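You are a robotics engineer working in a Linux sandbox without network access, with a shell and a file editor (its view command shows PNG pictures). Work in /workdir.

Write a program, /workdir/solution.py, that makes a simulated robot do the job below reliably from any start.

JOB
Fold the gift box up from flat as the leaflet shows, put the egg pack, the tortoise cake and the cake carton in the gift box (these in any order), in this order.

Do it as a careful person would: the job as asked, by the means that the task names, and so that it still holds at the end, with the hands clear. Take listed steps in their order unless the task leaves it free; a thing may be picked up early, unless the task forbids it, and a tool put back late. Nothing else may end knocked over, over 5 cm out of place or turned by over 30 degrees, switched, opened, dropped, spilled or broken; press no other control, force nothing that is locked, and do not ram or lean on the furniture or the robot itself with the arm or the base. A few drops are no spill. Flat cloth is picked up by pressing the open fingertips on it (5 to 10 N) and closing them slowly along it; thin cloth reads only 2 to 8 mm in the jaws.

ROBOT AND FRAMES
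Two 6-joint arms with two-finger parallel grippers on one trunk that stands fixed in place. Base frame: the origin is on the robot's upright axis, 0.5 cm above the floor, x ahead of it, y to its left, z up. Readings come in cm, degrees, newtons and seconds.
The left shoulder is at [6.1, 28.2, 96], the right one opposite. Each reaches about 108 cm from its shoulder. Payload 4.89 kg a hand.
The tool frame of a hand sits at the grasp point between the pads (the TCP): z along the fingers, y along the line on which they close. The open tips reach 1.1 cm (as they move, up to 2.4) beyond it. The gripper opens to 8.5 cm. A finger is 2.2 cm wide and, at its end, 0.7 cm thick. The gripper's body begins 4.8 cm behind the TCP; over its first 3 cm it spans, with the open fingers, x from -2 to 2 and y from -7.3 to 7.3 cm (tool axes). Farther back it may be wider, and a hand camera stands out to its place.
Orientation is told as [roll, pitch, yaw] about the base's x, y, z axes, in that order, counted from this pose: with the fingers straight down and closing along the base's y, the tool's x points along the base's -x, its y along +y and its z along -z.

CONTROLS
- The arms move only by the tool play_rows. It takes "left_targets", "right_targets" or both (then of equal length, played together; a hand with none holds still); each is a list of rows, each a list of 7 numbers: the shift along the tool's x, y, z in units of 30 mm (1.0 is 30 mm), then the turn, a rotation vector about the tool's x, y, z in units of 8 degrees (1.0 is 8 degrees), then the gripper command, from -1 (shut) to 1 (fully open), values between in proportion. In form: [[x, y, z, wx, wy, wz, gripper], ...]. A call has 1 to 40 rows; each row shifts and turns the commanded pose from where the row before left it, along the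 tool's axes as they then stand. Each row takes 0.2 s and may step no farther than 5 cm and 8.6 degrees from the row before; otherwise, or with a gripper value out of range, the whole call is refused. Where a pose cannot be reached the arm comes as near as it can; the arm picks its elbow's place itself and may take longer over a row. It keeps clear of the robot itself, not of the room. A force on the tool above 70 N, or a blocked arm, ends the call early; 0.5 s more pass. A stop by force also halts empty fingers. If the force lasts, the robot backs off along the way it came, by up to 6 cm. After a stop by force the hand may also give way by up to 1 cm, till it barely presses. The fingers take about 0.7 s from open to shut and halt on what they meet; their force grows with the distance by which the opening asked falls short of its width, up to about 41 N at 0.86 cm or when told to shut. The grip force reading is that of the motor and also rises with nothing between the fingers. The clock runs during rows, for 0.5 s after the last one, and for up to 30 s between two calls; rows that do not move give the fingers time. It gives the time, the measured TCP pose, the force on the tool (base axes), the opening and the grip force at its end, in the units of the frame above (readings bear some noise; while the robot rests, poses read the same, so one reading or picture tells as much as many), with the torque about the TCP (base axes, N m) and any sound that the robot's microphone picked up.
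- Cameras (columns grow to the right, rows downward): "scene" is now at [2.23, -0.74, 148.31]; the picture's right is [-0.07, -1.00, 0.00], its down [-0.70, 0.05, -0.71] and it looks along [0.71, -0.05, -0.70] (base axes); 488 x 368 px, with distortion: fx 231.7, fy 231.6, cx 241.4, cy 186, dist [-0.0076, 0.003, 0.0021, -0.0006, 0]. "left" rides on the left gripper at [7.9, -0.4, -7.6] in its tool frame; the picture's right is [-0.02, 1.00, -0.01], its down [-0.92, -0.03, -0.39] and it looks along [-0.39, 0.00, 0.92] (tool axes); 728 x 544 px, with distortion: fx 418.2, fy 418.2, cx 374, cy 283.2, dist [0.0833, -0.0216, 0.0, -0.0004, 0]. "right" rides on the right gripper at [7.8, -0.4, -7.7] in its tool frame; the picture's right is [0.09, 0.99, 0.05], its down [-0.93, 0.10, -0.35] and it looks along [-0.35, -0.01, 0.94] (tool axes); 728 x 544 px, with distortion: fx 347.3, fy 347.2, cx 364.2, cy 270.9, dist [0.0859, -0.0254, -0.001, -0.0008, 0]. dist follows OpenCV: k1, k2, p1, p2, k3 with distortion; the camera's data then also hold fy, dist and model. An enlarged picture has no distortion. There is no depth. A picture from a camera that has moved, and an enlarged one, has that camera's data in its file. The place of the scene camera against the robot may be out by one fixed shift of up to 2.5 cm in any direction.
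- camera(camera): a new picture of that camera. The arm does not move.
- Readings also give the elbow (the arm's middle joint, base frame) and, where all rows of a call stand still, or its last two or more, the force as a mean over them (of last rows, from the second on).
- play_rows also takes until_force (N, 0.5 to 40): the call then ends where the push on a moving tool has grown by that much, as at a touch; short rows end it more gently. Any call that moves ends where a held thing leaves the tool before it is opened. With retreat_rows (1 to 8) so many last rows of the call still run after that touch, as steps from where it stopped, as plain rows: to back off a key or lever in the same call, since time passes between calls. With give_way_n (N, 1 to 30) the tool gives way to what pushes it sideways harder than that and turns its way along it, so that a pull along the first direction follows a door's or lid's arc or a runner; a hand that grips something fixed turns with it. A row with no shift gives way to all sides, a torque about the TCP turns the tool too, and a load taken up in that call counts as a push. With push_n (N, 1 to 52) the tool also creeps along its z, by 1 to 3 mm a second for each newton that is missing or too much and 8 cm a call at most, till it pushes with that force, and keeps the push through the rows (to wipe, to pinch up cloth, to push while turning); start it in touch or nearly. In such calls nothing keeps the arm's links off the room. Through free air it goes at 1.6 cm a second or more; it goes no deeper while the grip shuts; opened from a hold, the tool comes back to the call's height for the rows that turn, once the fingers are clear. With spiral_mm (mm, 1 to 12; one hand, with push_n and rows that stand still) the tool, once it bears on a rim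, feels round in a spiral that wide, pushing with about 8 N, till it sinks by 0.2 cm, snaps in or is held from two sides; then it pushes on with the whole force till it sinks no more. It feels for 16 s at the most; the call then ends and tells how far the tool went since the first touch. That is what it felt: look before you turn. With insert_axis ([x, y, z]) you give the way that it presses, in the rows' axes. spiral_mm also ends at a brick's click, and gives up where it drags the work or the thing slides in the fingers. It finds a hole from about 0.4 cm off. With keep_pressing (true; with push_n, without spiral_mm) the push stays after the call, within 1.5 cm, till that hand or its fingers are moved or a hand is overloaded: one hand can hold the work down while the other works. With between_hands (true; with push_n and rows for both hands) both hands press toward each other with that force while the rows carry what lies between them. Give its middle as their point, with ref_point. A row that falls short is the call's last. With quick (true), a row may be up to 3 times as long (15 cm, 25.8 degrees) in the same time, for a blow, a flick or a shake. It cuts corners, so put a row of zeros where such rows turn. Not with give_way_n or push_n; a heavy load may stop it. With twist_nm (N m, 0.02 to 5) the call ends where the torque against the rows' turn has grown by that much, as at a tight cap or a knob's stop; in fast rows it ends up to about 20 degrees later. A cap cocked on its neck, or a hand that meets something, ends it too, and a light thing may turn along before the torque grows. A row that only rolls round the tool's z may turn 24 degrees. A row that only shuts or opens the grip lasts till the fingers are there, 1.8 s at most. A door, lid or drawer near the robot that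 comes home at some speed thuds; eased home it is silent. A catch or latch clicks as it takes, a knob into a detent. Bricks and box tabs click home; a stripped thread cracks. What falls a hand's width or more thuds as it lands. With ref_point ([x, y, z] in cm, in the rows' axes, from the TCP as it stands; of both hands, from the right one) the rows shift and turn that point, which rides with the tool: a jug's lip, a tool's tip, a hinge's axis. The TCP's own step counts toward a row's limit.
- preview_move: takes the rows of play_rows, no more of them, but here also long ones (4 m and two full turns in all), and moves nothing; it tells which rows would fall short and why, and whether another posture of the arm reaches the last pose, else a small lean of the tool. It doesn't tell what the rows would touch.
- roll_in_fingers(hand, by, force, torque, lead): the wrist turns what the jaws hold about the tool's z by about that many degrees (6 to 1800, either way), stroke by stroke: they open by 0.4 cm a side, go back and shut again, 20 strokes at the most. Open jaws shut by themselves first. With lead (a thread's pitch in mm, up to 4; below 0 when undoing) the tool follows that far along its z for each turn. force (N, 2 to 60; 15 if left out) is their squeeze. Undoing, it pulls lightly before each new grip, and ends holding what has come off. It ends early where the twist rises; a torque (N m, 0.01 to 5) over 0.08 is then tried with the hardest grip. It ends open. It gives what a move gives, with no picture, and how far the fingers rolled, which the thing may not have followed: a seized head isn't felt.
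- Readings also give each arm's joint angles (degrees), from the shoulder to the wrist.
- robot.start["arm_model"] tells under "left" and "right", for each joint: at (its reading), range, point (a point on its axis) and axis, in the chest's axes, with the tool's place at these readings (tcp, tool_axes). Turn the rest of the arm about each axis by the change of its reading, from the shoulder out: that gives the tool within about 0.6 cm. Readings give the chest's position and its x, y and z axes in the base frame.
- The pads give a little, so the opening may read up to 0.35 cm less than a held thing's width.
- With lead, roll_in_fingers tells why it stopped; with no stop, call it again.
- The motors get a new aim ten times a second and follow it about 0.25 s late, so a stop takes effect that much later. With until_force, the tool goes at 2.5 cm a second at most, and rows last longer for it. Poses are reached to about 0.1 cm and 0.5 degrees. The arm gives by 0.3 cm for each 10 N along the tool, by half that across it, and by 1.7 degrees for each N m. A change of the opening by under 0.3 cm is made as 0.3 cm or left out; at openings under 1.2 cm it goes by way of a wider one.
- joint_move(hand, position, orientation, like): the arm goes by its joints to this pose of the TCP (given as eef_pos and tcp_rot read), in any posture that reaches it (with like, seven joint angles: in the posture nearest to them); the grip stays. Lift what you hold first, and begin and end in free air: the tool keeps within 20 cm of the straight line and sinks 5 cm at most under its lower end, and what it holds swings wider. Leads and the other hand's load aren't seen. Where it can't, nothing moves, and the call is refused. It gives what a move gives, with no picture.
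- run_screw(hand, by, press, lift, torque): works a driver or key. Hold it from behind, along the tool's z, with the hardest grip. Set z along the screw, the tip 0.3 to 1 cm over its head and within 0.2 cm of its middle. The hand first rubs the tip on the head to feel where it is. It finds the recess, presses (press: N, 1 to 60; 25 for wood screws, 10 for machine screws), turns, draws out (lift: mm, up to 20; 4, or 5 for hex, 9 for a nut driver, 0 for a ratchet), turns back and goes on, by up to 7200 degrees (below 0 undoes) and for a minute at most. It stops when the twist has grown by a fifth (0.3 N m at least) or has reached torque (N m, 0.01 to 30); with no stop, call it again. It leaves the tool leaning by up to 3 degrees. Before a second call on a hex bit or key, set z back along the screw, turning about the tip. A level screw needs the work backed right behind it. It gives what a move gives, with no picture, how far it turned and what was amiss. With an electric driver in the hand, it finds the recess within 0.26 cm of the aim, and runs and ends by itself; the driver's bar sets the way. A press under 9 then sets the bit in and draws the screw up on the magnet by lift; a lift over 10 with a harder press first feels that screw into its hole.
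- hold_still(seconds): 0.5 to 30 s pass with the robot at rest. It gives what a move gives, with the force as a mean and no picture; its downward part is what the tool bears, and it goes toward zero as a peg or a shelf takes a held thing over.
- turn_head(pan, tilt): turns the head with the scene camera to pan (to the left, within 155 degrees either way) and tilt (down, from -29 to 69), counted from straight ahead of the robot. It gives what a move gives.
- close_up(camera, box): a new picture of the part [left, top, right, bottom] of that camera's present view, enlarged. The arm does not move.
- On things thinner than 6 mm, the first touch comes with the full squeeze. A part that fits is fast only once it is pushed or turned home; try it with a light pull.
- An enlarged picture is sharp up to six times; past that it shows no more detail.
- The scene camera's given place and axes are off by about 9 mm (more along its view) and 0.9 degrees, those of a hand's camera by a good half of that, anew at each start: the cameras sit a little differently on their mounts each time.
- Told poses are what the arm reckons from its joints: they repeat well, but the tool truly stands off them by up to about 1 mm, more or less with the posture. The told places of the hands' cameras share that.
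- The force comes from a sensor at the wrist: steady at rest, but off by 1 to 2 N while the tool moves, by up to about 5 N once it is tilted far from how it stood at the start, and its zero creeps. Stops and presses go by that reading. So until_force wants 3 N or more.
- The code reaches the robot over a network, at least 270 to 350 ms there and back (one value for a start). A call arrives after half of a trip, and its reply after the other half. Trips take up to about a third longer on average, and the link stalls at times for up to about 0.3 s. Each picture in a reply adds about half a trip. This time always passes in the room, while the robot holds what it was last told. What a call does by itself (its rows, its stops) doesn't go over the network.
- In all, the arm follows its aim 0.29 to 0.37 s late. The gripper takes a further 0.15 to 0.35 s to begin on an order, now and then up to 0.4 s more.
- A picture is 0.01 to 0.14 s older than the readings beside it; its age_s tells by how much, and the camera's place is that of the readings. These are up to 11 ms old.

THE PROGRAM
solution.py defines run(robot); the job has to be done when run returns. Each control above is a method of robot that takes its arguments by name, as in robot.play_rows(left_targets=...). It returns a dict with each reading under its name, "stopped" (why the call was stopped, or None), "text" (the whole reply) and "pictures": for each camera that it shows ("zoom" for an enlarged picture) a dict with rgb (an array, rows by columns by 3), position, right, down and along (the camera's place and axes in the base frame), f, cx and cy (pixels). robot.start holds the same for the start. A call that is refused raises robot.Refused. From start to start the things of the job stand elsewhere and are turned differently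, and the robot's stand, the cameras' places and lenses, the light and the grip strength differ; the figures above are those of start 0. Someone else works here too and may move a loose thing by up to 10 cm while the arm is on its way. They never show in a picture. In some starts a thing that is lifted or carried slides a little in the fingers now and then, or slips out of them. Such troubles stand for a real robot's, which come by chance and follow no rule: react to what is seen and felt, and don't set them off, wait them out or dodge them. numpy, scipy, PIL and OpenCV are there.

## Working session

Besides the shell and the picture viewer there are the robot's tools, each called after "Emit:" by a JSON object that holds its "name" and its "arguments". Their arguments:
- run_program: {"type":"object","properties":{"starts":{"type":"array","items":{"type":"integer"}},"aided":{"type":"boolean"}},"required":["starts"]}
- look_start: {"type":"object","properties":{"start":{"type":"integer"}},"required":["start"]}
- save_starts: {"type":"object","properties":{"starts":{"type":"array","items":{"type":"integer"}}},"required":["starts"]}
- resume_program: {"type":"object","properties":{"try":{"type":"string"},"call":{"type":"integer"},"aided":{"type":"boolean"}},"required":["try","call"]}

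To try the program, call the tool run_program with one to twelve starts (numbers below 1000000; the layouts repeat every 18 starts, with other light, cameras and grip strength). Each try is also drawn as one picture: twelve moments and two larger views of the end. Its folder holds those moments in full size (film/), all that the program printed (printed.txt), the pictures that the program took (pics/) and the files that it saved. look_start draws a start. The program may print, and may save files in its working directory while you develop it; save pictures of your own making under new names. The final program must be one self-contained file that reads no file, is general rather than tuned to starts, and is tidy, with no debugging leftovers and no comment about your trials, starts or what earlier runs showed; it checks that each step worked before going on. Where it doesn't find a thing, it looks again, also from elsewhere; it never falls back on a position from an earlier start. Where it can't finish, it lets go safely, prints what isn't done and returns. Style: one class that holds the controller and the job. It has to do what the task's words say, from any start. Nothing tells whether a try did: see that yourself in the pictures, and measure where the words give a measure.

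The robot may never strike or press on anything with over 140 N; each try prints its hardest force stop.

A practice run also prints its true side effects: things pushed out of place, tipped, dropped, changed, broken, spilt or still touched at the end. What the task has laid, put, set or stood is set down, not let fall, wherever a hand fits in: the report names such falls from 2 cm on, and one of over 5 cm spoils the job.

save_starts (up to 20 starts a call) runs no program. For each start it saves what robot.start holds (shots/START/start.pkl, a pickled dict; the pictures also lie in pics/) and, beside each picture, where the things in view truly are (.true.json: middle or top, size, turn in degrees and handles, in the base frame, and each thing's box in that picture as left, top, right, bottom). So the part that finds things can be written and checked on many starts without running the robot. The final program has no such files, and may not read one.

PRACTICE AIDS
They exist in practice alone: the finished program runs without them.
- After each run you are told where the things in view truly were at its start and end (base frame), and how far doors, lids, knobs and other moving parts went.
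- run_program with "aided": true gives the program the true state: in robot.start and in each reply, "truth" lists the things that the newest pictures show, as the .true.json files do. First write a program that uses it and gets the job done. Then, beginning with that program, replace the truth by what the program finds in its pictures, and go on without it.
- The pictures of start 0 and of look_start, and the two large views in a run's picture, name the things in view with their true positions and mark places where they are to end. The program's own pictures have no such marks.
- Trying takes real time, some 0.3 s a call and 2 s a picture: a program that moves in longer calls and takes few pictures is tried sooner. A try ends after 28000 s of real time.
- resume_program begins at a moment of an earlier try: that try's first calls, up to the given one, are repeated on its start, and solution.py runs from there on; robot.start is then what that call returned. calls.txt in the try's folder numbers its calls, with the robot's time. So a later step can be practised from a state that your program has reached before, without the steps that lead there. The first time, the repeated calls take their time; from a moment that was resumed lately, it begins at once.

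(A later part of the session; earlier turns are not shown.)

```bash
cd /workdir && cat src/e_fold.py
```

```text
    # ------------------------------------------------------------------ finding the box

    def find_blank(self):
        """Finds the blank and, roughly, the table's height with the head camera."""
        for head in (None, (0, 50), (-30, 50), (30, 50), (0, 30)):
            if head:
                self.robot.turn_head(pan=head[0], tilt=head[1])
            view = self.picture('scene')
            guess, score = self.search('gift box', {**self.box, 'x': 65, 'y': 0}, view, 55, range(62, 90, 4))
            pose, support = self.fit('gift box', guess, [view], {**PLANAR, 'z': 5}, (2, 1, 0.5))
            if score > 0.8 and support > 0.55:
                self.box = pose
                return
        raise RuntimeError('the flat gift box was not found')

    def calibrate(self):
        """Feels the table's height, then fits the blank and both hand cameras' mounts to six views."""
        first, second = self.hands_by_distance()
        for _ in range(4):
            views = {}
            for hand in (first, second):
                self.go_to_see(hand, np.array([SIDE[hand] * 11, -2, 27]), tool(0))
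            for hand in (second, first):
                views[hand] = self.picture(hand)
            guess, _ = self.search('gift box', self.box, views[first], 18, [self.box['z'] + i for i in (-4, -2, 0, 2, 4)])
            pose, support = self.fit('gift box', guess, [views[first]], {**PLANAR, 'z': 4}, (1.5, 0.7, 0.3))
            if support < 0.3:
                self.find_blank()
                continue
            self.box = pose
            spot = X * SIDE[first] * 7
            self.travel(first, spot + Z * 3, tool(0), 0)
            if not self.touch(first, spot - Z * 3):
                continue
            self.box['z'] += self.fingertips(first)[2] - CARD
            for hand in (first, second):
                for place, axes in ((np.array([SIDE[hand] * 14, -4, 14]), tool(0)), self.lookout(hand)):
                    self.go_to_see(hand, place, axes)
                    views[hand, place[2]] = self.picture(hand)
            free = {**PLANAR, **{(hand, i): 0.7 for hand in HANDS for i in range(6)}}
            pose, support = self.fit('gift box', self.box, list(views.values()), free, (2, 1, 0.4, 0.25))
            if support > 0.6:
                self.box, self.home, self.mounts = pose, place_of(pose), {key: pose[key] for key in self.mounts}
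                return
        raise RuntimeError('the flat gift box could not be measured')

    def hands_by_distance(self):
        return sorted(HANDS, key=lambda hand: SIDE[hand] * self.box['y'])

    def lookout(self, hand):
        """The pose from which a hand watches its end of the box."""
        out = X * SIDE[hand]
        if 'gift box' in self.to_do:
            return out * 12 + Z * 17, tool(90 * SIDE[hand])
        return out * 19 + Z * 17, tool(90 * SIDE[hand], 18, out)

    def go_to_see(self, hand, place, axes):
        """Takes the open hand to a viewpoint, or as near to it as the arm reaches."""
        homeward = self.to_box(np.add(self.reading['chest position'], -Y * SIDE[hand] * 42)) * [1, 1, 0]
        places = [place + homeward * share for share in np.arange(0, 0.2, 0.01)]
        self.travel(hand, next((p for p in places if self.spare_reach(hand, [(p, axes)]) > 0), place),
                    axes, OPEN, leeway=10)

    def read_creases(self, view, choices):
        """Takes the first choice of crease angles with which the box covers the card in the picture best."""
        masks = np.array([self.silhouette('gift box', {**self.box, **angles}, view) > 0 for angles in choices])
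        anywhere = masks.any(0).astype(np.uint8)
        table = cv2.dilate(anywhere, np.ones((90, 90))) > cv2.dilate(anywhere, np.ones((15, 15)))
        card = tell_apart(view['colour'], masks.all(0) & (likeness(view['colour'], 'red') > 0.5), table)
        cover = np.array([card[mask].sum() for mask in masks])
        self.box.update(choices[np.argmax(cover > cover.max() - 40)])

    def look_at_box(self, hand, *creases):
        """Updates the box's place and creases from the hand's camera. Gives how far the box has moved."""
        before = self.to_base(X * 10), self.to_base(-X * 10)
        for attempt in range(6):
            place, axes = self.lookout(hand)
            self.go_to_see(hand, place + Z * 5 * (attempt // 2), axes)
            view = self.picture(hand)
            for choices in creases:
                self.read_creases(view, choices)
            angles = {key: 6 for key in (*WALLS, (hand, 'outer'), (hand, 'inner'))
                      if self.box[key] not in (0, 90) and 'gift box' in self.to_do}
            pose, support = self.fit('gift box', self.box, [view], {**PLANAR, **angles}, (1.2, 0.5, 0.25))
            if support < 0.6:
                guess, _ = self.search('gift box', self.box, view, 14, yaws=self.box['yaw'] + np.arange(-40, 41, 4))
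                afresh = self.fit('gift box', guess, [view], {**PLANAR, **angles}, (3, 2, 1, 0.5, 0.25))
                pose, support = max((pose, support), afresh, key=lambda result: result[1])
            if support > 0.45:
                settled = np.linalg.norm(place_of(pose) - place_of(self.box)) < 2
                self.box = pose
                if settled:
                    return np.linalg.norm([self.to_base(X * 10) - before[0], self.to_base(-X * 10) - before[1]], axis=1).max()
        raise RuntimeError('the gift box is not where or as it should be')

    # ------------------------------------------------------------------ folding

    def fold_box(self):
        """Follows the leaflet: long walls, ears, outer end walls, inner end walls."""
        near, far = self.hands_by_distance()
        for wall in sorted(WALLS, key=lambda wall: -min(self.spare_reach(near, self.wall_poses(near, wall)), 0)):
            self.bring_within_reach({near: self.wall_poses(near, wall)})
            self.fold_wall(near, wall)
        self.bring_within_reach({hand: self.end_poses(hand) for hand in HANDS})
        for hand in (near, far):
            self.fold_ears(hand)
        for hand in (far, near):
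            self.raise_end(hand)
        for hand in (near, far):
            self.roll_end(hand)
        self.to_do.remove('gift box')

    def pin(self, hand, newtons, spot=None, lean=22):
        """Holds the floor down with shut fingers that lean away from the other hand."""
        out = X * SIDE[hand]
        axes = tool(90 * SIDE[hand], lean, out)
        if spot is None:
            spot = out * (3.8 if self.box[hand, 'ridge'] else 4.5)
        if f'{hand}_still pressing with' in self.reading and np.linalg.norm(self.fingertips(hand) - spot) < 1.2:
            if self.pressing != (hand, newtons):
                self.press(hand, newtons)
            return
        self.go_to_see(OTHER[hand], *self.lookout(OTHER[hand]))
        for _ in range(4):
            self.travel(hand, spot + Z * 7, axes, 0)
            on_floor = (self.move(hand, (spot + Z * 1.2, axes, 0), until_force=8)
                        and self.touch(hand, spot - Z * 0.5) and self.fingertips(hand)[2] < 1.2)
            if on_floor:
                self.press(hand, newtons)
            if self.look_at_box(OTHER[hand]) < 1.2 and on_floor:
                return
        raise RuntimeError('the gift box could not be held down')

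    @staticmethod
    def wall_poses(hand, wall):
        out, aside = Y * SIDE[wall], X * SIDE[hand] * 3.5
        return [(out * 13.3 - aside, tool(0)), (out * 12.3 - aside, tool(0, 20, out)),
                (out * 13.3 + aside, tool(0, 10, out))]

    @staticmethod
    def end_poses(hand):
        out = X * SIDE[hand]
        at_ears = [(out * x + Y * y, tool(0)) for x, y in ((12, 10), (12, -10), (6, 3.5), (6, -3.5))]
        return at_ears + [(out * 22, tool(90 * SIDE[hand], 20, out))]

    def bring_within_reach(self, work):
        """Slides the blank to the front or back, into the room that a raised wall has freed, if the work needs it."""
        def spare(way):
            return min(self.spare_reach(hand, poses, Y * way) for hand, poses in work.items())

        if spare(0) > 0 or max(self.box[wall] for wall in WALLS) < 60:
            return
        hand, away = self.hands_by_distance()[0], -self.to_box(self.home)[1]
        front, back = (13.5 if self.box[wall] > 60 else 3 for wall in WALLS)
        way = max(sorted(np.linspace(-front, back, 55) - away, key=abs), key=lambda way: min(spare(way), 1))
        while away + way < -7 and way < -1:  # feel whether the table goes on that far
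            front_edge = Y * (way - WALL_Y + 1.5)
            self.travel(hand, front_edge + Z * 0.7 + X * SIDE[hand] * (0 if way < -5 else 24), tool(0), 0)
            if self.touch(hand, self.waypoint(hand)[0] - Z * 1.4):
                break
            way += 2
        self.slide_box(Y * way)

    def slide_box(self, shift):
        """Draws the box over the table by a raised long wall."""
        goal, (hand, other) = self.to_base(shift), self.hands_by_distance()
        axes = tool(90 * SIDE[hand])
        grip = max((Y * SIDE[wall] * WALL_Y + Z for wall in WALLS if self.box[wall] > 60),
                   key=lambda point: self.spare_reach(hand, [(point, axes), (point + shift, axes)]))
        for _ in range(3):
            way = self.to_box(goal)
            if np.linalg.norm(way) < 1:
                return
            place, watching = self.lookout(other)
            self.go_to_see(other, place + way + X * SIDE[other] * 4, watching)
            self.travel(hand, grip + Z * 5.5, axes, 4)
            if self.move(hand, (grip, axes, 4), until_force=6):
                self.set_opening(hand, 0)
                self.move(hand, (grip + way, axes, 0), step=1)
                self.set_opening(hand, 3)
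                self.box.update(zip('xy', self.to_base(self.fingertips(hand) - grip)))
            self.look_at_box(hand)

    @staticmethod
    def side_at(point, axes, out):
        """The waypoint that has the inward narrow side of the shut fingertips at the point."""
        return point + axes[:, 0] * np.sign(axes[:, 0] @ out) * FINGER, axes, 0

    def lift_edge(self, hand, crease, length, out, yaw):
        """Presses shut fingers against the edge of a flat panel and takes it up by friction.

        Gives the force that the panel then puts on them.
        """
        axes, start = tool(yaw), crease + out * (length + FINGER + 0.5)
        self.travel(hand, start + Z * 0.5, axes, 0)
        unloaded = self.force(hand)
        if not self.touch(hand, start - Z * 0.6):
            raise RuntimeError('there is no table beside the gift box')
        point = self.waypoint(hand)[0] - Z * 0.03 - out * 0.35
        for _ in range(12):
            point = point - out * 0.15
            self.move(hand, (point, axes, 0))
            if (self.force(hand) - unloaded) @ out > 7:
                break
        radius = WALL - (self.fingertips(hand) - point) @ out - 0.05
        bend = point - out * (FINGER + radius)
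        pivot = bend - out * (length - WALL)
        path = [(bend + ray(out, Z, a) * radius, min(a, 20)) for a in (2, 4, 7, 11, 15, 20, 25)]
        path += [(pivot + turn(np.cross(out, Z), a) @ (path[-1][0] - pivot), 20) for a in range(5, 26, 5)]
        self.move(hand, *[self.side_at(edge, tool(yaw, lean, out), out) for edge, lean in path], step=0.7)
        return np.linalg.norm(self.force(hand) - unloaded)

    def fold_wall(self, hand, wall):
        """Bends a long wall so far over that it springs back upright."""
        out, aside = Y * SIDE[wall], X * SIDE[hand] * 3.5
        crease, axes, over = out * WALL_Y + aside + Z * CARD / 2, tool(0, 10, out), 156

        def on_face(angle):
            return self.side_at(crease + ray(out, Z, angle) * 4 - ray(out, Z, angle + 90) * CARD / 2, axes, out)

        for _ in range(10):
            self.pin(OTHER[hand], FIRM, -aside - out * 2.3, 32)
            if self.box[wall] < 60:
                if self.lift_edge(hand, out * WALL_Y - aside, WALL, out, 0) < 2.8:
                    continue
                beside = out * (WALL_Y + 6) + Z * 2.5
                self.move(hand, *[self.side_at(point, axes, out) for point in (
                    beside - aside, beside + aside, beside + aside - Z * 1.8)], step=2)
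            else:
                self.travel(hand, *self.side_at(crease + out * 6 + Z, axes, out))
            self.move(hand, *[self.side_at(crease + ray(out, Z, a) * 5.2 - Z * 1.3, axes, out) for a in range(25, 81, 6)],
                      *map(on_face, np.linspace(88, over, 9)))
            self.wait(CREASE_SECONDS)
            self.move(hand, *map(on_face, (140, 125, 110, 95, 75)))
            self.look_at_box(hand, [{wall: a} for a in range(120, -1, -4)])
            if 80 < self.box[wall] < 102:
                return
            over = min(over + 4, 164)
        raise RuntimeError(f'the {wall} wall does not stay upright')

    def fold_ears(self, hand):
        """Swings both ears of one end so far in that they spring back square to their walls."""
        along, axes = X * SIDE[hand], tool(0)

        def on_ear(wall, angle):
            inward = -Y * SIDE[wall]
            behind = ray(along, inward, angle - 90)
            across, narrow = abs(behind[:2])
            finger = max(0.6 * across + 1.1 * narrow, 1.3 * across + 0.75 * narrow) + CARD / 2
            return along * EAR_X - inward * 6.4 + Z * 1.8 + ray(along, inward, angle) * 4.3 + behind * finger, axes, 0

        for _ in range(3):
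            self.pin(OTHER[hand], LIGHT)
            for wall in WALLS:
                if self.box[hand, wall] < 60:
                    self.travel(hand, *on_ear(wall, -35), height=7.5)
                    self.move(hand, *[on_ear(wall, a) for a in np.linspace(-20, 146, 15)])
                    self.wait(CREASE_SECONDS)
                    self.move(hand, *[on_ear(wall, a) for a in (125, 105, 85, 65)])
            self.look_at_box(hand, *[[{(hand, wall): a} for a in (85, 0, -10, -20)] for wall in WALLS])
            if all(self.box[hand, wall] > 60 for wall in WALLS):
                return
        raise RuntimeError(f'the {hand} ears do not stay in')

    @staticmethod
    def under_flap(out, angle):
        """A point somewhat below the free edge of an end flap that stands at the angle."""
        return out * END_X + ray(out, Z, angle) * (FLAP - 0.05) - Z * 1.7

    def raise_end(self, hand):
        """Lifts an end flap and stands its outer wall against the ears."""
        out, yaw = X * SIDE[hand], 90 * SIDE[hand]
        axes = tool(yaw, 15, out)
        for _ in range(6):
            self.pin(OTHER[hand], FIRM)
            if self.box[hand, 'outer'] < 10:
                for _ in range(2):  # the first lift curls the edge up for the second to get hold of
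                    self.lift_edge(hand, out * END_X, FLAP, out, yaw)
                first = 45
            else:
                first = max(self.box[hand, 'outer'] - 6, 11)
                self.travel(hand, *self.side_at(self.under_flap(out, first) + out * 0.6, axes, out))
            self.move(hand, *[self.side_at(self.under_flap(out, a), axes, out) for a in np.linspace(first, 97, 12)])
            self.wait(2)
            self.move(hand, *[self.side_at(self.under_flap(out, a), axes, out) for a in (80, 65, 50, 38)])
            self.look_at_box(hand, [{(hand, 'outer'): outer, (hand, 'inner'): inner}
                                    for inner in (8, 22) for outer in range(72, -1, -3)])
            if self.box[hand, 'outer'] > 28:
                return
        raise RuntimeError(f'the {hand} end wall does not come up')

    def roll_end(self, hand):
        """One finger rolls the inner wall in while the other backs the outer wall; a press clicks the tabs home."""
        out, axes = X * SIDE[hand], tool(0)

        def astride(inner, outer, z):
            return out * (inner + outer) / 2 + Z * z, axes, outer - inner

        def behind_flap(angle, opening):
            x, _, z = self.under_flap(X, angle)
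            return astride(x + 1.3, x + 1.3 + opening, z)

        clicks, top = self.heard['click'], END_X - RIDGE / 2
        self.pin(OTHER[hand], LIGHT)
        self.travel(hand, *behind_flap(28, 0))
        self.move(hand, *[behind_flap(a, min((a - 28) / 6, 5.5)) for a in range(34, 95, 6)],
                  astride(8, 13.5, 8), astride(6.5, 12, 6.8), astride(6, 11.5, 5.6), step=1.2)
        rolled = self.move(hand, astride(6, 11.3, 4.5), astride(6, 9.8, 4.2), astride(6.4, 9.8, 3.2),
                           astride(7.4, 9.8, 2.0), astride(7.9, 9.75, 1.95), step=0.4, until_force=15)
        for z in (2.1, 1.7, 2.5, 2.1) if rolled else ():
            self.move(hand, *[astride(top, top, z)] * 5, step=0.3)
            doubled = 0.3 < self.reading[hand + '_grip_width'] < 0.95
            self.set_opening(hand, 3)
            if doubled:
                self.travel(hand, out * top + Z * (OUTER + 1), tool(90 * SIDE[hand]), 0, height=7.5)
                if self.touch(hand, out * top + Z * OUTER):
                    self.press(hand, LIGHT)
                if self.heard['click'] > clicks:
                    self.box.update({(hand, part): 90 for part in ('outer', 'ridge', 'inner', *WALLS)})
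                    return
                self.travel(hand, *astride(top - 1.5, top + 1.5, z), height=7.5)
        raise RuntimeError(f'the tabs of the {hand} end do not lock')
```

```bash
cd /workdir && cat src/f_pack.py src/z_dbg.py; cat lg.sh ed.py ov.py
```

```text
    # ------------------------------------------------------------------ packing

    def pack_sweets(self):
        """Puts the carton and the eggs at the two ends of the box and the cake between them."""
        for hand in HANDS:
            self.go_to_see(hand, *self.lookout(hand))
        hand = next((hand for hand in HANDS if self.look_around(hand, 'cake carton')), None)
        if hand is None:
            raise RuntimeError('the sweets were not found')
        near = X * SIDE[hand]
        far_end = [(-near * 4 + Z, tool(0)), (-near * 4 + Z * 9, tool(0))]
        for name, end in (('cake carton', -near), ('egg pack', near), ('tortoise cake', None)):
            for _ in range(8):
                if name == 'cake carton' and self.spare_reach(hand, far_end) < 0:
                    self.slide_box(near * max(range(9), key=lambda way: min(self.spare_reach(hand, far_end, near * way), 2)))
                if self.pick(hand, name):
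                    if not self.place(hand, name, end):
                        continue
                    if end is not None:
                        self.push_to_end(hand, name, end)
                if self.in_box(name) and self.look_at_sweet(hand, name) and self.in_box(name):
                    self.to_do.remove(name)
                    break

    def foot(self, name):
        return self.to_box(place_of(self.sweets[name])) * [1, 1, 0]

    def width(self, name):
        return SWEETS[name]['width'] * self.sweets[name]['scale']

    def in_box(self, name):
        return name in self.sweets and (abs(self.foot(name)[:2]) < [ROOM_X - 1.7, WALL_Y - 1.7]).all()

    def spot(self, name, view, around, span):
        """Looks for a sweet in a picture and notes its pose. Only a narrow search goes into the box."""
        avoid = [(self.to_base(X * x), 8) for x in (-5, 0, 5) if span > ROOM_X]
        if name == 'tortoise cake' and 'egg pack' in self.sweets:
            avoid.append((place_of(self.sweets['egg pack']), 4))
        pose = dict(zip('xyz', self.to_base(around + Z * TRAY_FLOOR)), yaw=0, scale=1)
        guess, score = self.search(name, pose, view, span, avoid=avoid)
        pose, support = self.fit(name, guess, [view], {**PLANAR, 'scale': 0.1}, (0.45, 0.25))
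        found = score > (0.85 if span > ROOM_X else 0.5) and support > 0.7 and 0.85 < pose['scale'] < 1.15
        if found:
            self.sweets[name] = pose
        return found

    def look_around(self, hand, name):
        """Searches the table on the hand's side of the box, then the box, until the sweet is in view."""
        places = [(self.to_box(self.home) + [SIDE[hand] * x, y, 0], 20)
                  for x, y in ((34, -3), (34, 9), (20, 0), (34, -14), (50, 2))]
        for place, span in [(self.foot(name), 20) for _ in range(name in self.sweets)] + places + [(0 * X, 8)]:
            self.go_to_see(hand, place + Z * 20, tool(0))
            view = self.picture(hand)
            if name in [other for other in self.to_do if self.spot(other, view, place, span)]:
                return True
        return False

    def look_at_sweet(self, hand, name):
        self.go_to_see(hand, self.foot(name) + Z * 10, self.grip_axes(hand, name))
        return self.spot(name, self.picture(hand), self.foot(name), 4)

    def grip_axes(self, hand, name):
        """Fingers across the sweet, with the camera toward the front and away from the box."""
        if name == 'tortoise cake':
            return tool(90 * SIDE[hand])
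        middle = 45 * SIDE[hand]
        return tool((self.sweets[name]['yaw'] - self.box['yaw'] - middle) % 180 - 90 + middle)

    def pick(self, hand, name):
        """Takes a sweet from above with a measured squeeze; True if it is held."""
        sweet = SWEETS[name]
        for _ in range(5):
            if name in self.sweets:
                before = self.foot(name)
                if self.look_at_sweet(hand, name):
                    if np.linalg.norm(self.foot(name) - before) < 1:
                        break
                    continue
            if not self.look_around(hand, name):
                return False
        foot, axes, width = self.foot(name), self.grip_axes(hand, name), self.width(name)
        self.travel(hand, foot + Z * 7.5, axes, width + 1.3, height=0)
        free = self.move(hand, (foot + Z * (sweet['take'] + 0.8), axes, width + 1.3), until_force=4)
        if not free or self.touch(hand, foot + Z * sweet['take']):
            self.rise(hand, self.fingertips(hand)[2] + 0.25)
        if self.fingertips(hand)[2] < sweet['take'] + 1:
            for more in (0, 0.15, 0.3):
                self.set_opening(hand, width + 0.4)
                self.set_opening(hand, width - sweet['squeeze'] - more)
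                if self.reading[hand + '_grasp_force'] > sweet['force']:
                    self.carrying = hand, name
                    return True
        self.release(hand, name)
        return False

    def carry(self, hand, name, point, axes):
        """Takes the held sweet high over the point, and notes where it was if it slips out."""
        here, old_axes, opening = self.waypoint(hand)
        height = CARRY + SWEETS[name]['leave']
        return self.move_held(hand, name, (here + Z * (height - here[2]), old_axes, opening),
                              (point + Z * (height - point[2]), axes, opening), step=2)

    def move_held(self, hand, name, *waypoints, **options):
        """Moves with a sweet. False, and the place noted, if it has slipped out."""
        if self.carrying and not self.move(hand, *waypoints, **options):
            if 'left the tool' in self.reading['stopped'] and self.reading[hand + '_grasp_force'] < SWEETS[name]['force']:
                self.carrying = None
                self.sweets[name].update(zip('xy', self.measured(hand)[0]))
        return bool(self.carrying)

    def set_down(self, hand, name, point, axes):
        """Lowers the held sweet until the fingertips are at the point; False if it is lost or in the way of something."""
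        if not (self.carry(hand, name, point, axes)
                and self.move_held(hand, name, (point, axes, self.opening[hand]), until_force=4)):
            return False
        miss = self.fingertips(hand) - point
        return np.linalg.norm(miss[:2]) < 0.8 and miss[2] < 1.6

    def release(self, hand, name):
        self.set_opening(hand, self.width(name) + 0.9)
        self.carrying = None
        self.rise(hand, 9)

    def put_back(self, hand, name):
        self.set_down(hand, name, self.foot(name) + Z * SWEETS[name]['take'], self.grip_axes(hand, name))
        self.release(hand, name)

    def place(self, hand, name, end):
        """Sets the held sweet on the floor of the box, toward an end or else in the gap; True if it got there."""
        if end is None:
            sides = [self.foot(other)[0] - np.sign(self.foot(other)[0]) * self.width(other) / 2
                     for other in SWEETS if other not in self.to_do]
            spot, axes = X * (sum(sides) / 2 if len(sides) == 2 else 0), self.grip_axes(hand, name)
        else:
            spot, axes = end * (ROOM_X - 2.8 - self.width(name) / 2), tool(0)
        self.carry(hand, name, spot if self.in_box(name) else X * SIDE[hand] * 16, axes)
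        for _ in range(2):
            if self.carrying:
                self.look_at_box(OTHER[hand])
            if self.set_down(hand, name, spot + Z * SWEETS[name]['leave'], axes):
                self.release(hand, name)
                self.sweets[name].update(zip('xy', self.to_base(spot)), yaw=self.box['yaw'] + 90)
                return True
        self.put_back(hand, name)
        return False

    def push_to_end(self, hand, name, end):
        """Slides a sweet up to the end wall, where there was no room for a finger."""
        axes, foot, half = tool(90 * SIDE[hand]), self.foot(name), self.width(name) / 2
        behind, way = foot - end * (half + FINGER) + Z * 0.6, end * (ROOM_X - 0.15 - half - foot @ end)
        self.travel(hand, behind - end * 0.7 + Z * 6.5, axes, 2, height=9)
        if self.move(hand, (behind - end * 0.7, axes, 2), until_force=5):
            self.move(hand, (behind + way, axes, 2), step=0.4, until_force=8)
            self.move(hand, (self.waypoint(hand)[0] - end * 0.8, axes, 2))
            self.sweets[name].update(zip('xy', self.to_base(foot + way)))
        self.rise(hand, 9)


def run(robot):
    GiftBoxJob(robot).run()


# ---- debug wrapper
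import pickle, time, sys
def fmt(v, n=2): return '(' + ','.join(f'{x:.{n}f}' for x in v) + ')'
STD = set(pickle.load(open('/workdir/shots/0/start.pkl', 'rb'))) | {'truth'}
VERBOSE = []
class Spy:
    def __init__(s, robot): s.r = robot; s.start = robot.start; s.Refused = robot.Refused; s.truth = {}; s.n = 0; s.log = open('log.txt', 'w'); s.t = 0
    def say(s, *a): print(f'{s.n:3d} {s.t:4.0f}', *a, file=s.log, flush=True)
    def __getattr__(s, name):
        def call(**kw):
            r = getattr(s.r, name)(**kw); s.n += 1; s.t = r.get('t', s.t)
            for t in r.get('truth', []): s.truth[t['name']] = t
            if r.get('stopped') and 'as was asked' not in r['stopped']: s.say('!! STOP', r['stopped'][:150])
            for k, v in r.items():
                if k not in STD and not any(w in k for w in ('mean force', 'joints allow', 'still pressing', 'stopped in row', 'taken', 'stops so far')): s.say('!!', k, str(v)[:260])
            for l in r['text'].split('\n'):
                if l.strip() and l.split(':')[0] not in r and name != 'camera': s.say('!! text', l[:200])
            return r
        return call
    def hinges(s):
        return ' '.join(''.join(w[0] for w in n.split()[2:]).upper() + f"={t['now']:.0f}" for n, t in sorted(s.truth.items()) if 'now' in t and 'gift' in n and abs(t['now']) > 0.5)
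class Dbg(GiftBoxJob):
    def err(s, name, p):
        t = s.robot.truth.get(name)
        if not t: return f"at {fmt(place_of(p))} {p['yaw']:.1f}"
        return f"err={fmt((place_of(p) - [*t['centre'][:2], t['foot_top_z'][0]]) @ s.frame)} yaw{(p['yaw'] - t['yaw'] + 90) % 180 - 90:+.1f}"
    def fit(s, name, pose, views, free, *a):
        p, q = super().fit(name, pose, views, free, *a)
        s.robot.say('     fit', name, views[0]['camera'], s.err(name, p), f'q={q:.2f}', ' '.join(f"{k if isinstance(k, str) else k[1]}={p[k]:.2f}" for k in free if k not in ('x', 'y', 'z', 'yaw')))
        return p, q
    def search(s, name, *a, **k):
        p, q = super().search(name, *a, **k); s.robot.say('     search', name, f'{q:.2f}'); return p, q
    def picture(s, camera, *a):
        v = super().picture(camera, *a); s.save(f'pic{s.robot.n}', {k: x for k, x in v.items() if k != 'colour'}); return v
    def save(s, tag, view=None):
        pickle.dump(({k: v for k, v in s.__dict__.items() if k not in ('robot', 'reading')}, view, s.robot.truth), open(tag + '.pkl', 'wb'))
    def set_opening(s, hand, opening):
        a = s.reading[hand + '_grip_width'], s.reading[hand + '_grasp_force']
        super().set_opening(hand, opening); s.robot.say('     grip', a, f'ask {opening:.2f}', s.reading[hand + '_grip_width'], s.reading[hand + '_grasp_force'], 'tips', fmt(s.fingertips(hand)))
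    def move(s, hand, *w, **k):
        r = super().move(hand, *w, **k); d = s.fingertips(hand) - s.waypoint(hand)[0]
        if sys._getframe(1).f_code.co_name in VERBOSE: s.robot.say('       mv', fmt(s.fingertips(hand), 1), 'w', s.reading[hand + '_grip_width'], s.reading[hand + '_grasp_force'], 'F', fmt(s.force(hand), 0), s.robot.hinges() if 'gift box' in s.to_do else '')
        if (np.linalg.norm(d) > 0.6 or np.linalg.norm(s.force(hand)) > 20) and 'push_n' not in k: s.robot.say('!! off', hand, sys._getframe(1).f_code.co_name, 'aim', fmt(s.waypoint(hand)[0], 1), 'by', fmt(d, 1), 'F', fmt(s.force(hand), 0))
        return r
    def things(s):
        return ' '.join(f"{n[:3]}{fmt(s.to_box(np.array([*t['centre'][:2], t['foot_top_z'][0]])), 1)}y{(t['yaw'] - s.box['yaw']) % 180:.0f}t{t['tilt']}" for n, t in s.robot.truth.items() if n in SWEETS)
def traced(name):
    f = getattr(GiftBoxJob, name)
    def g(s, *a, **k):
        s.save(f'at{s.robot.n}'); n = s.robot.n
        r = f(s, *a, **k)
        s.robot.say(f'{name}@{n}', *[x for x in a if isinstance(x, str)], '->', r if not isinstance(r, float) else round(r, 1), '|', s.robot.hinges() if 'gift box' in s.to_do or name.endswith('sweets') else s.things())
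        return r
    setattr(Dbg, name, g)
for _n in 'calibrate pin slide_box lift_edge fold_wall fold_ears raise_end roll_end pack_sweets pick place put_back push_to_end wait'.split():
    if hasattr(GiftBoxJob, _n): traced(_n)
def restore(job, path, n):
    job.__dict__.update(pickle.load(open(f'/workdir/runs/{path}/at{n}.pkl', 'rb'))[0]); job.robot.n = n
def run(robot):
    Dbg(Spy(robot)).run()
#!/bin/bash
# lg.sh [run prefix]
d=$(ls -d /workdir/runs/${1}* | tail -1); cut -c1-230 $d/log.txt | sed -E 's/(BW|FW|[LR][BF]E)=8[3-9] ?//g'
class Ed:
    def __init__(s,p): s.p='/workdir/src/'+p; s.s=open(s.p).read()
    def __call__(s,a,b):
        assert s.s.count(a)==1,(a,s.s.count(a)); s.s=s.s.replace(a,b); open(s.p,'w').write(s.s)
A,B,C,D,F,P,Zd=[Ed(n+'.py') for n in ('a_head','b_init','c_motion','d_vision','e_fold','f_pack','z_dbg')]
import sys,pickle,cv2,numpy as np,glob
src=''.join(open(f).read() for f in sorted(glob.glob('/workdir/src/[a-f]_*.py'))); exec(src)
def load(run,n):
    st,view,truth=pickle.load(open(sorted(glob.glob(f'/workdir/runs/{run}*'))[-1]+f'/pic{n}.pkl','rb'))
    j=GiftBoxJob.__new__(GiftBoxJob); j.__dict__.update(st)
    view['colour']=np.log(cv2.GaussianBlur(np.asarray(view['rgb'],np.float32),(0,0),0.8)+8)
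    return j,view,truth
def hinge_pose(j,truth):
    p=dict(j.box)
    for n,t in truth.items():
        if 'now' in t and 'gift' in n:
            w=n.split()[2:]
            k=w[0] if len(w)==2 else (w[0],{'wall':'ridge'}.get(w[1],w[1]))
            p[k]=t['now']
    return p
def overlay(j,view,name,pose,col=(0,255,0),im=None):
    im=np.ascontiguousarray(np.array(view['rgb'])[:,:,::-1]) if im is None else im
    for part in j.parts(name,pose,view['position']):
        h=cv2.convexHull(np.round(j.project(view,part)*8).astype(np.int32)); cv2.polylines(im,[h],True,col,1,cv2.LINE_AA,3)
    return im
def sheet(ims,cols,w=500,name='g'):
    ims=[cv2.resize(i,(w,int(w*0.75)),interpolation=cv2.INTER_AREA) for i in ims]
    while len(ims)%cols: ims.append(ims[0]*0)
    cv2.imwrite(f'/workdir/pics/{name}.png',np.vstack([np.hstack(ims[i:i+cols]) for i in range(0,len(ims),cols)]))
if __name__=='__main__':
    ims=[]
    for n in sys.argv[2:]:
        j,v,t=load(sys.argv[1],n); ims.append(overlay(j,v,'gift box',hinge_pose(j,t) if t else j.box))
    sheet(ims,min(3,len(ims)))
```

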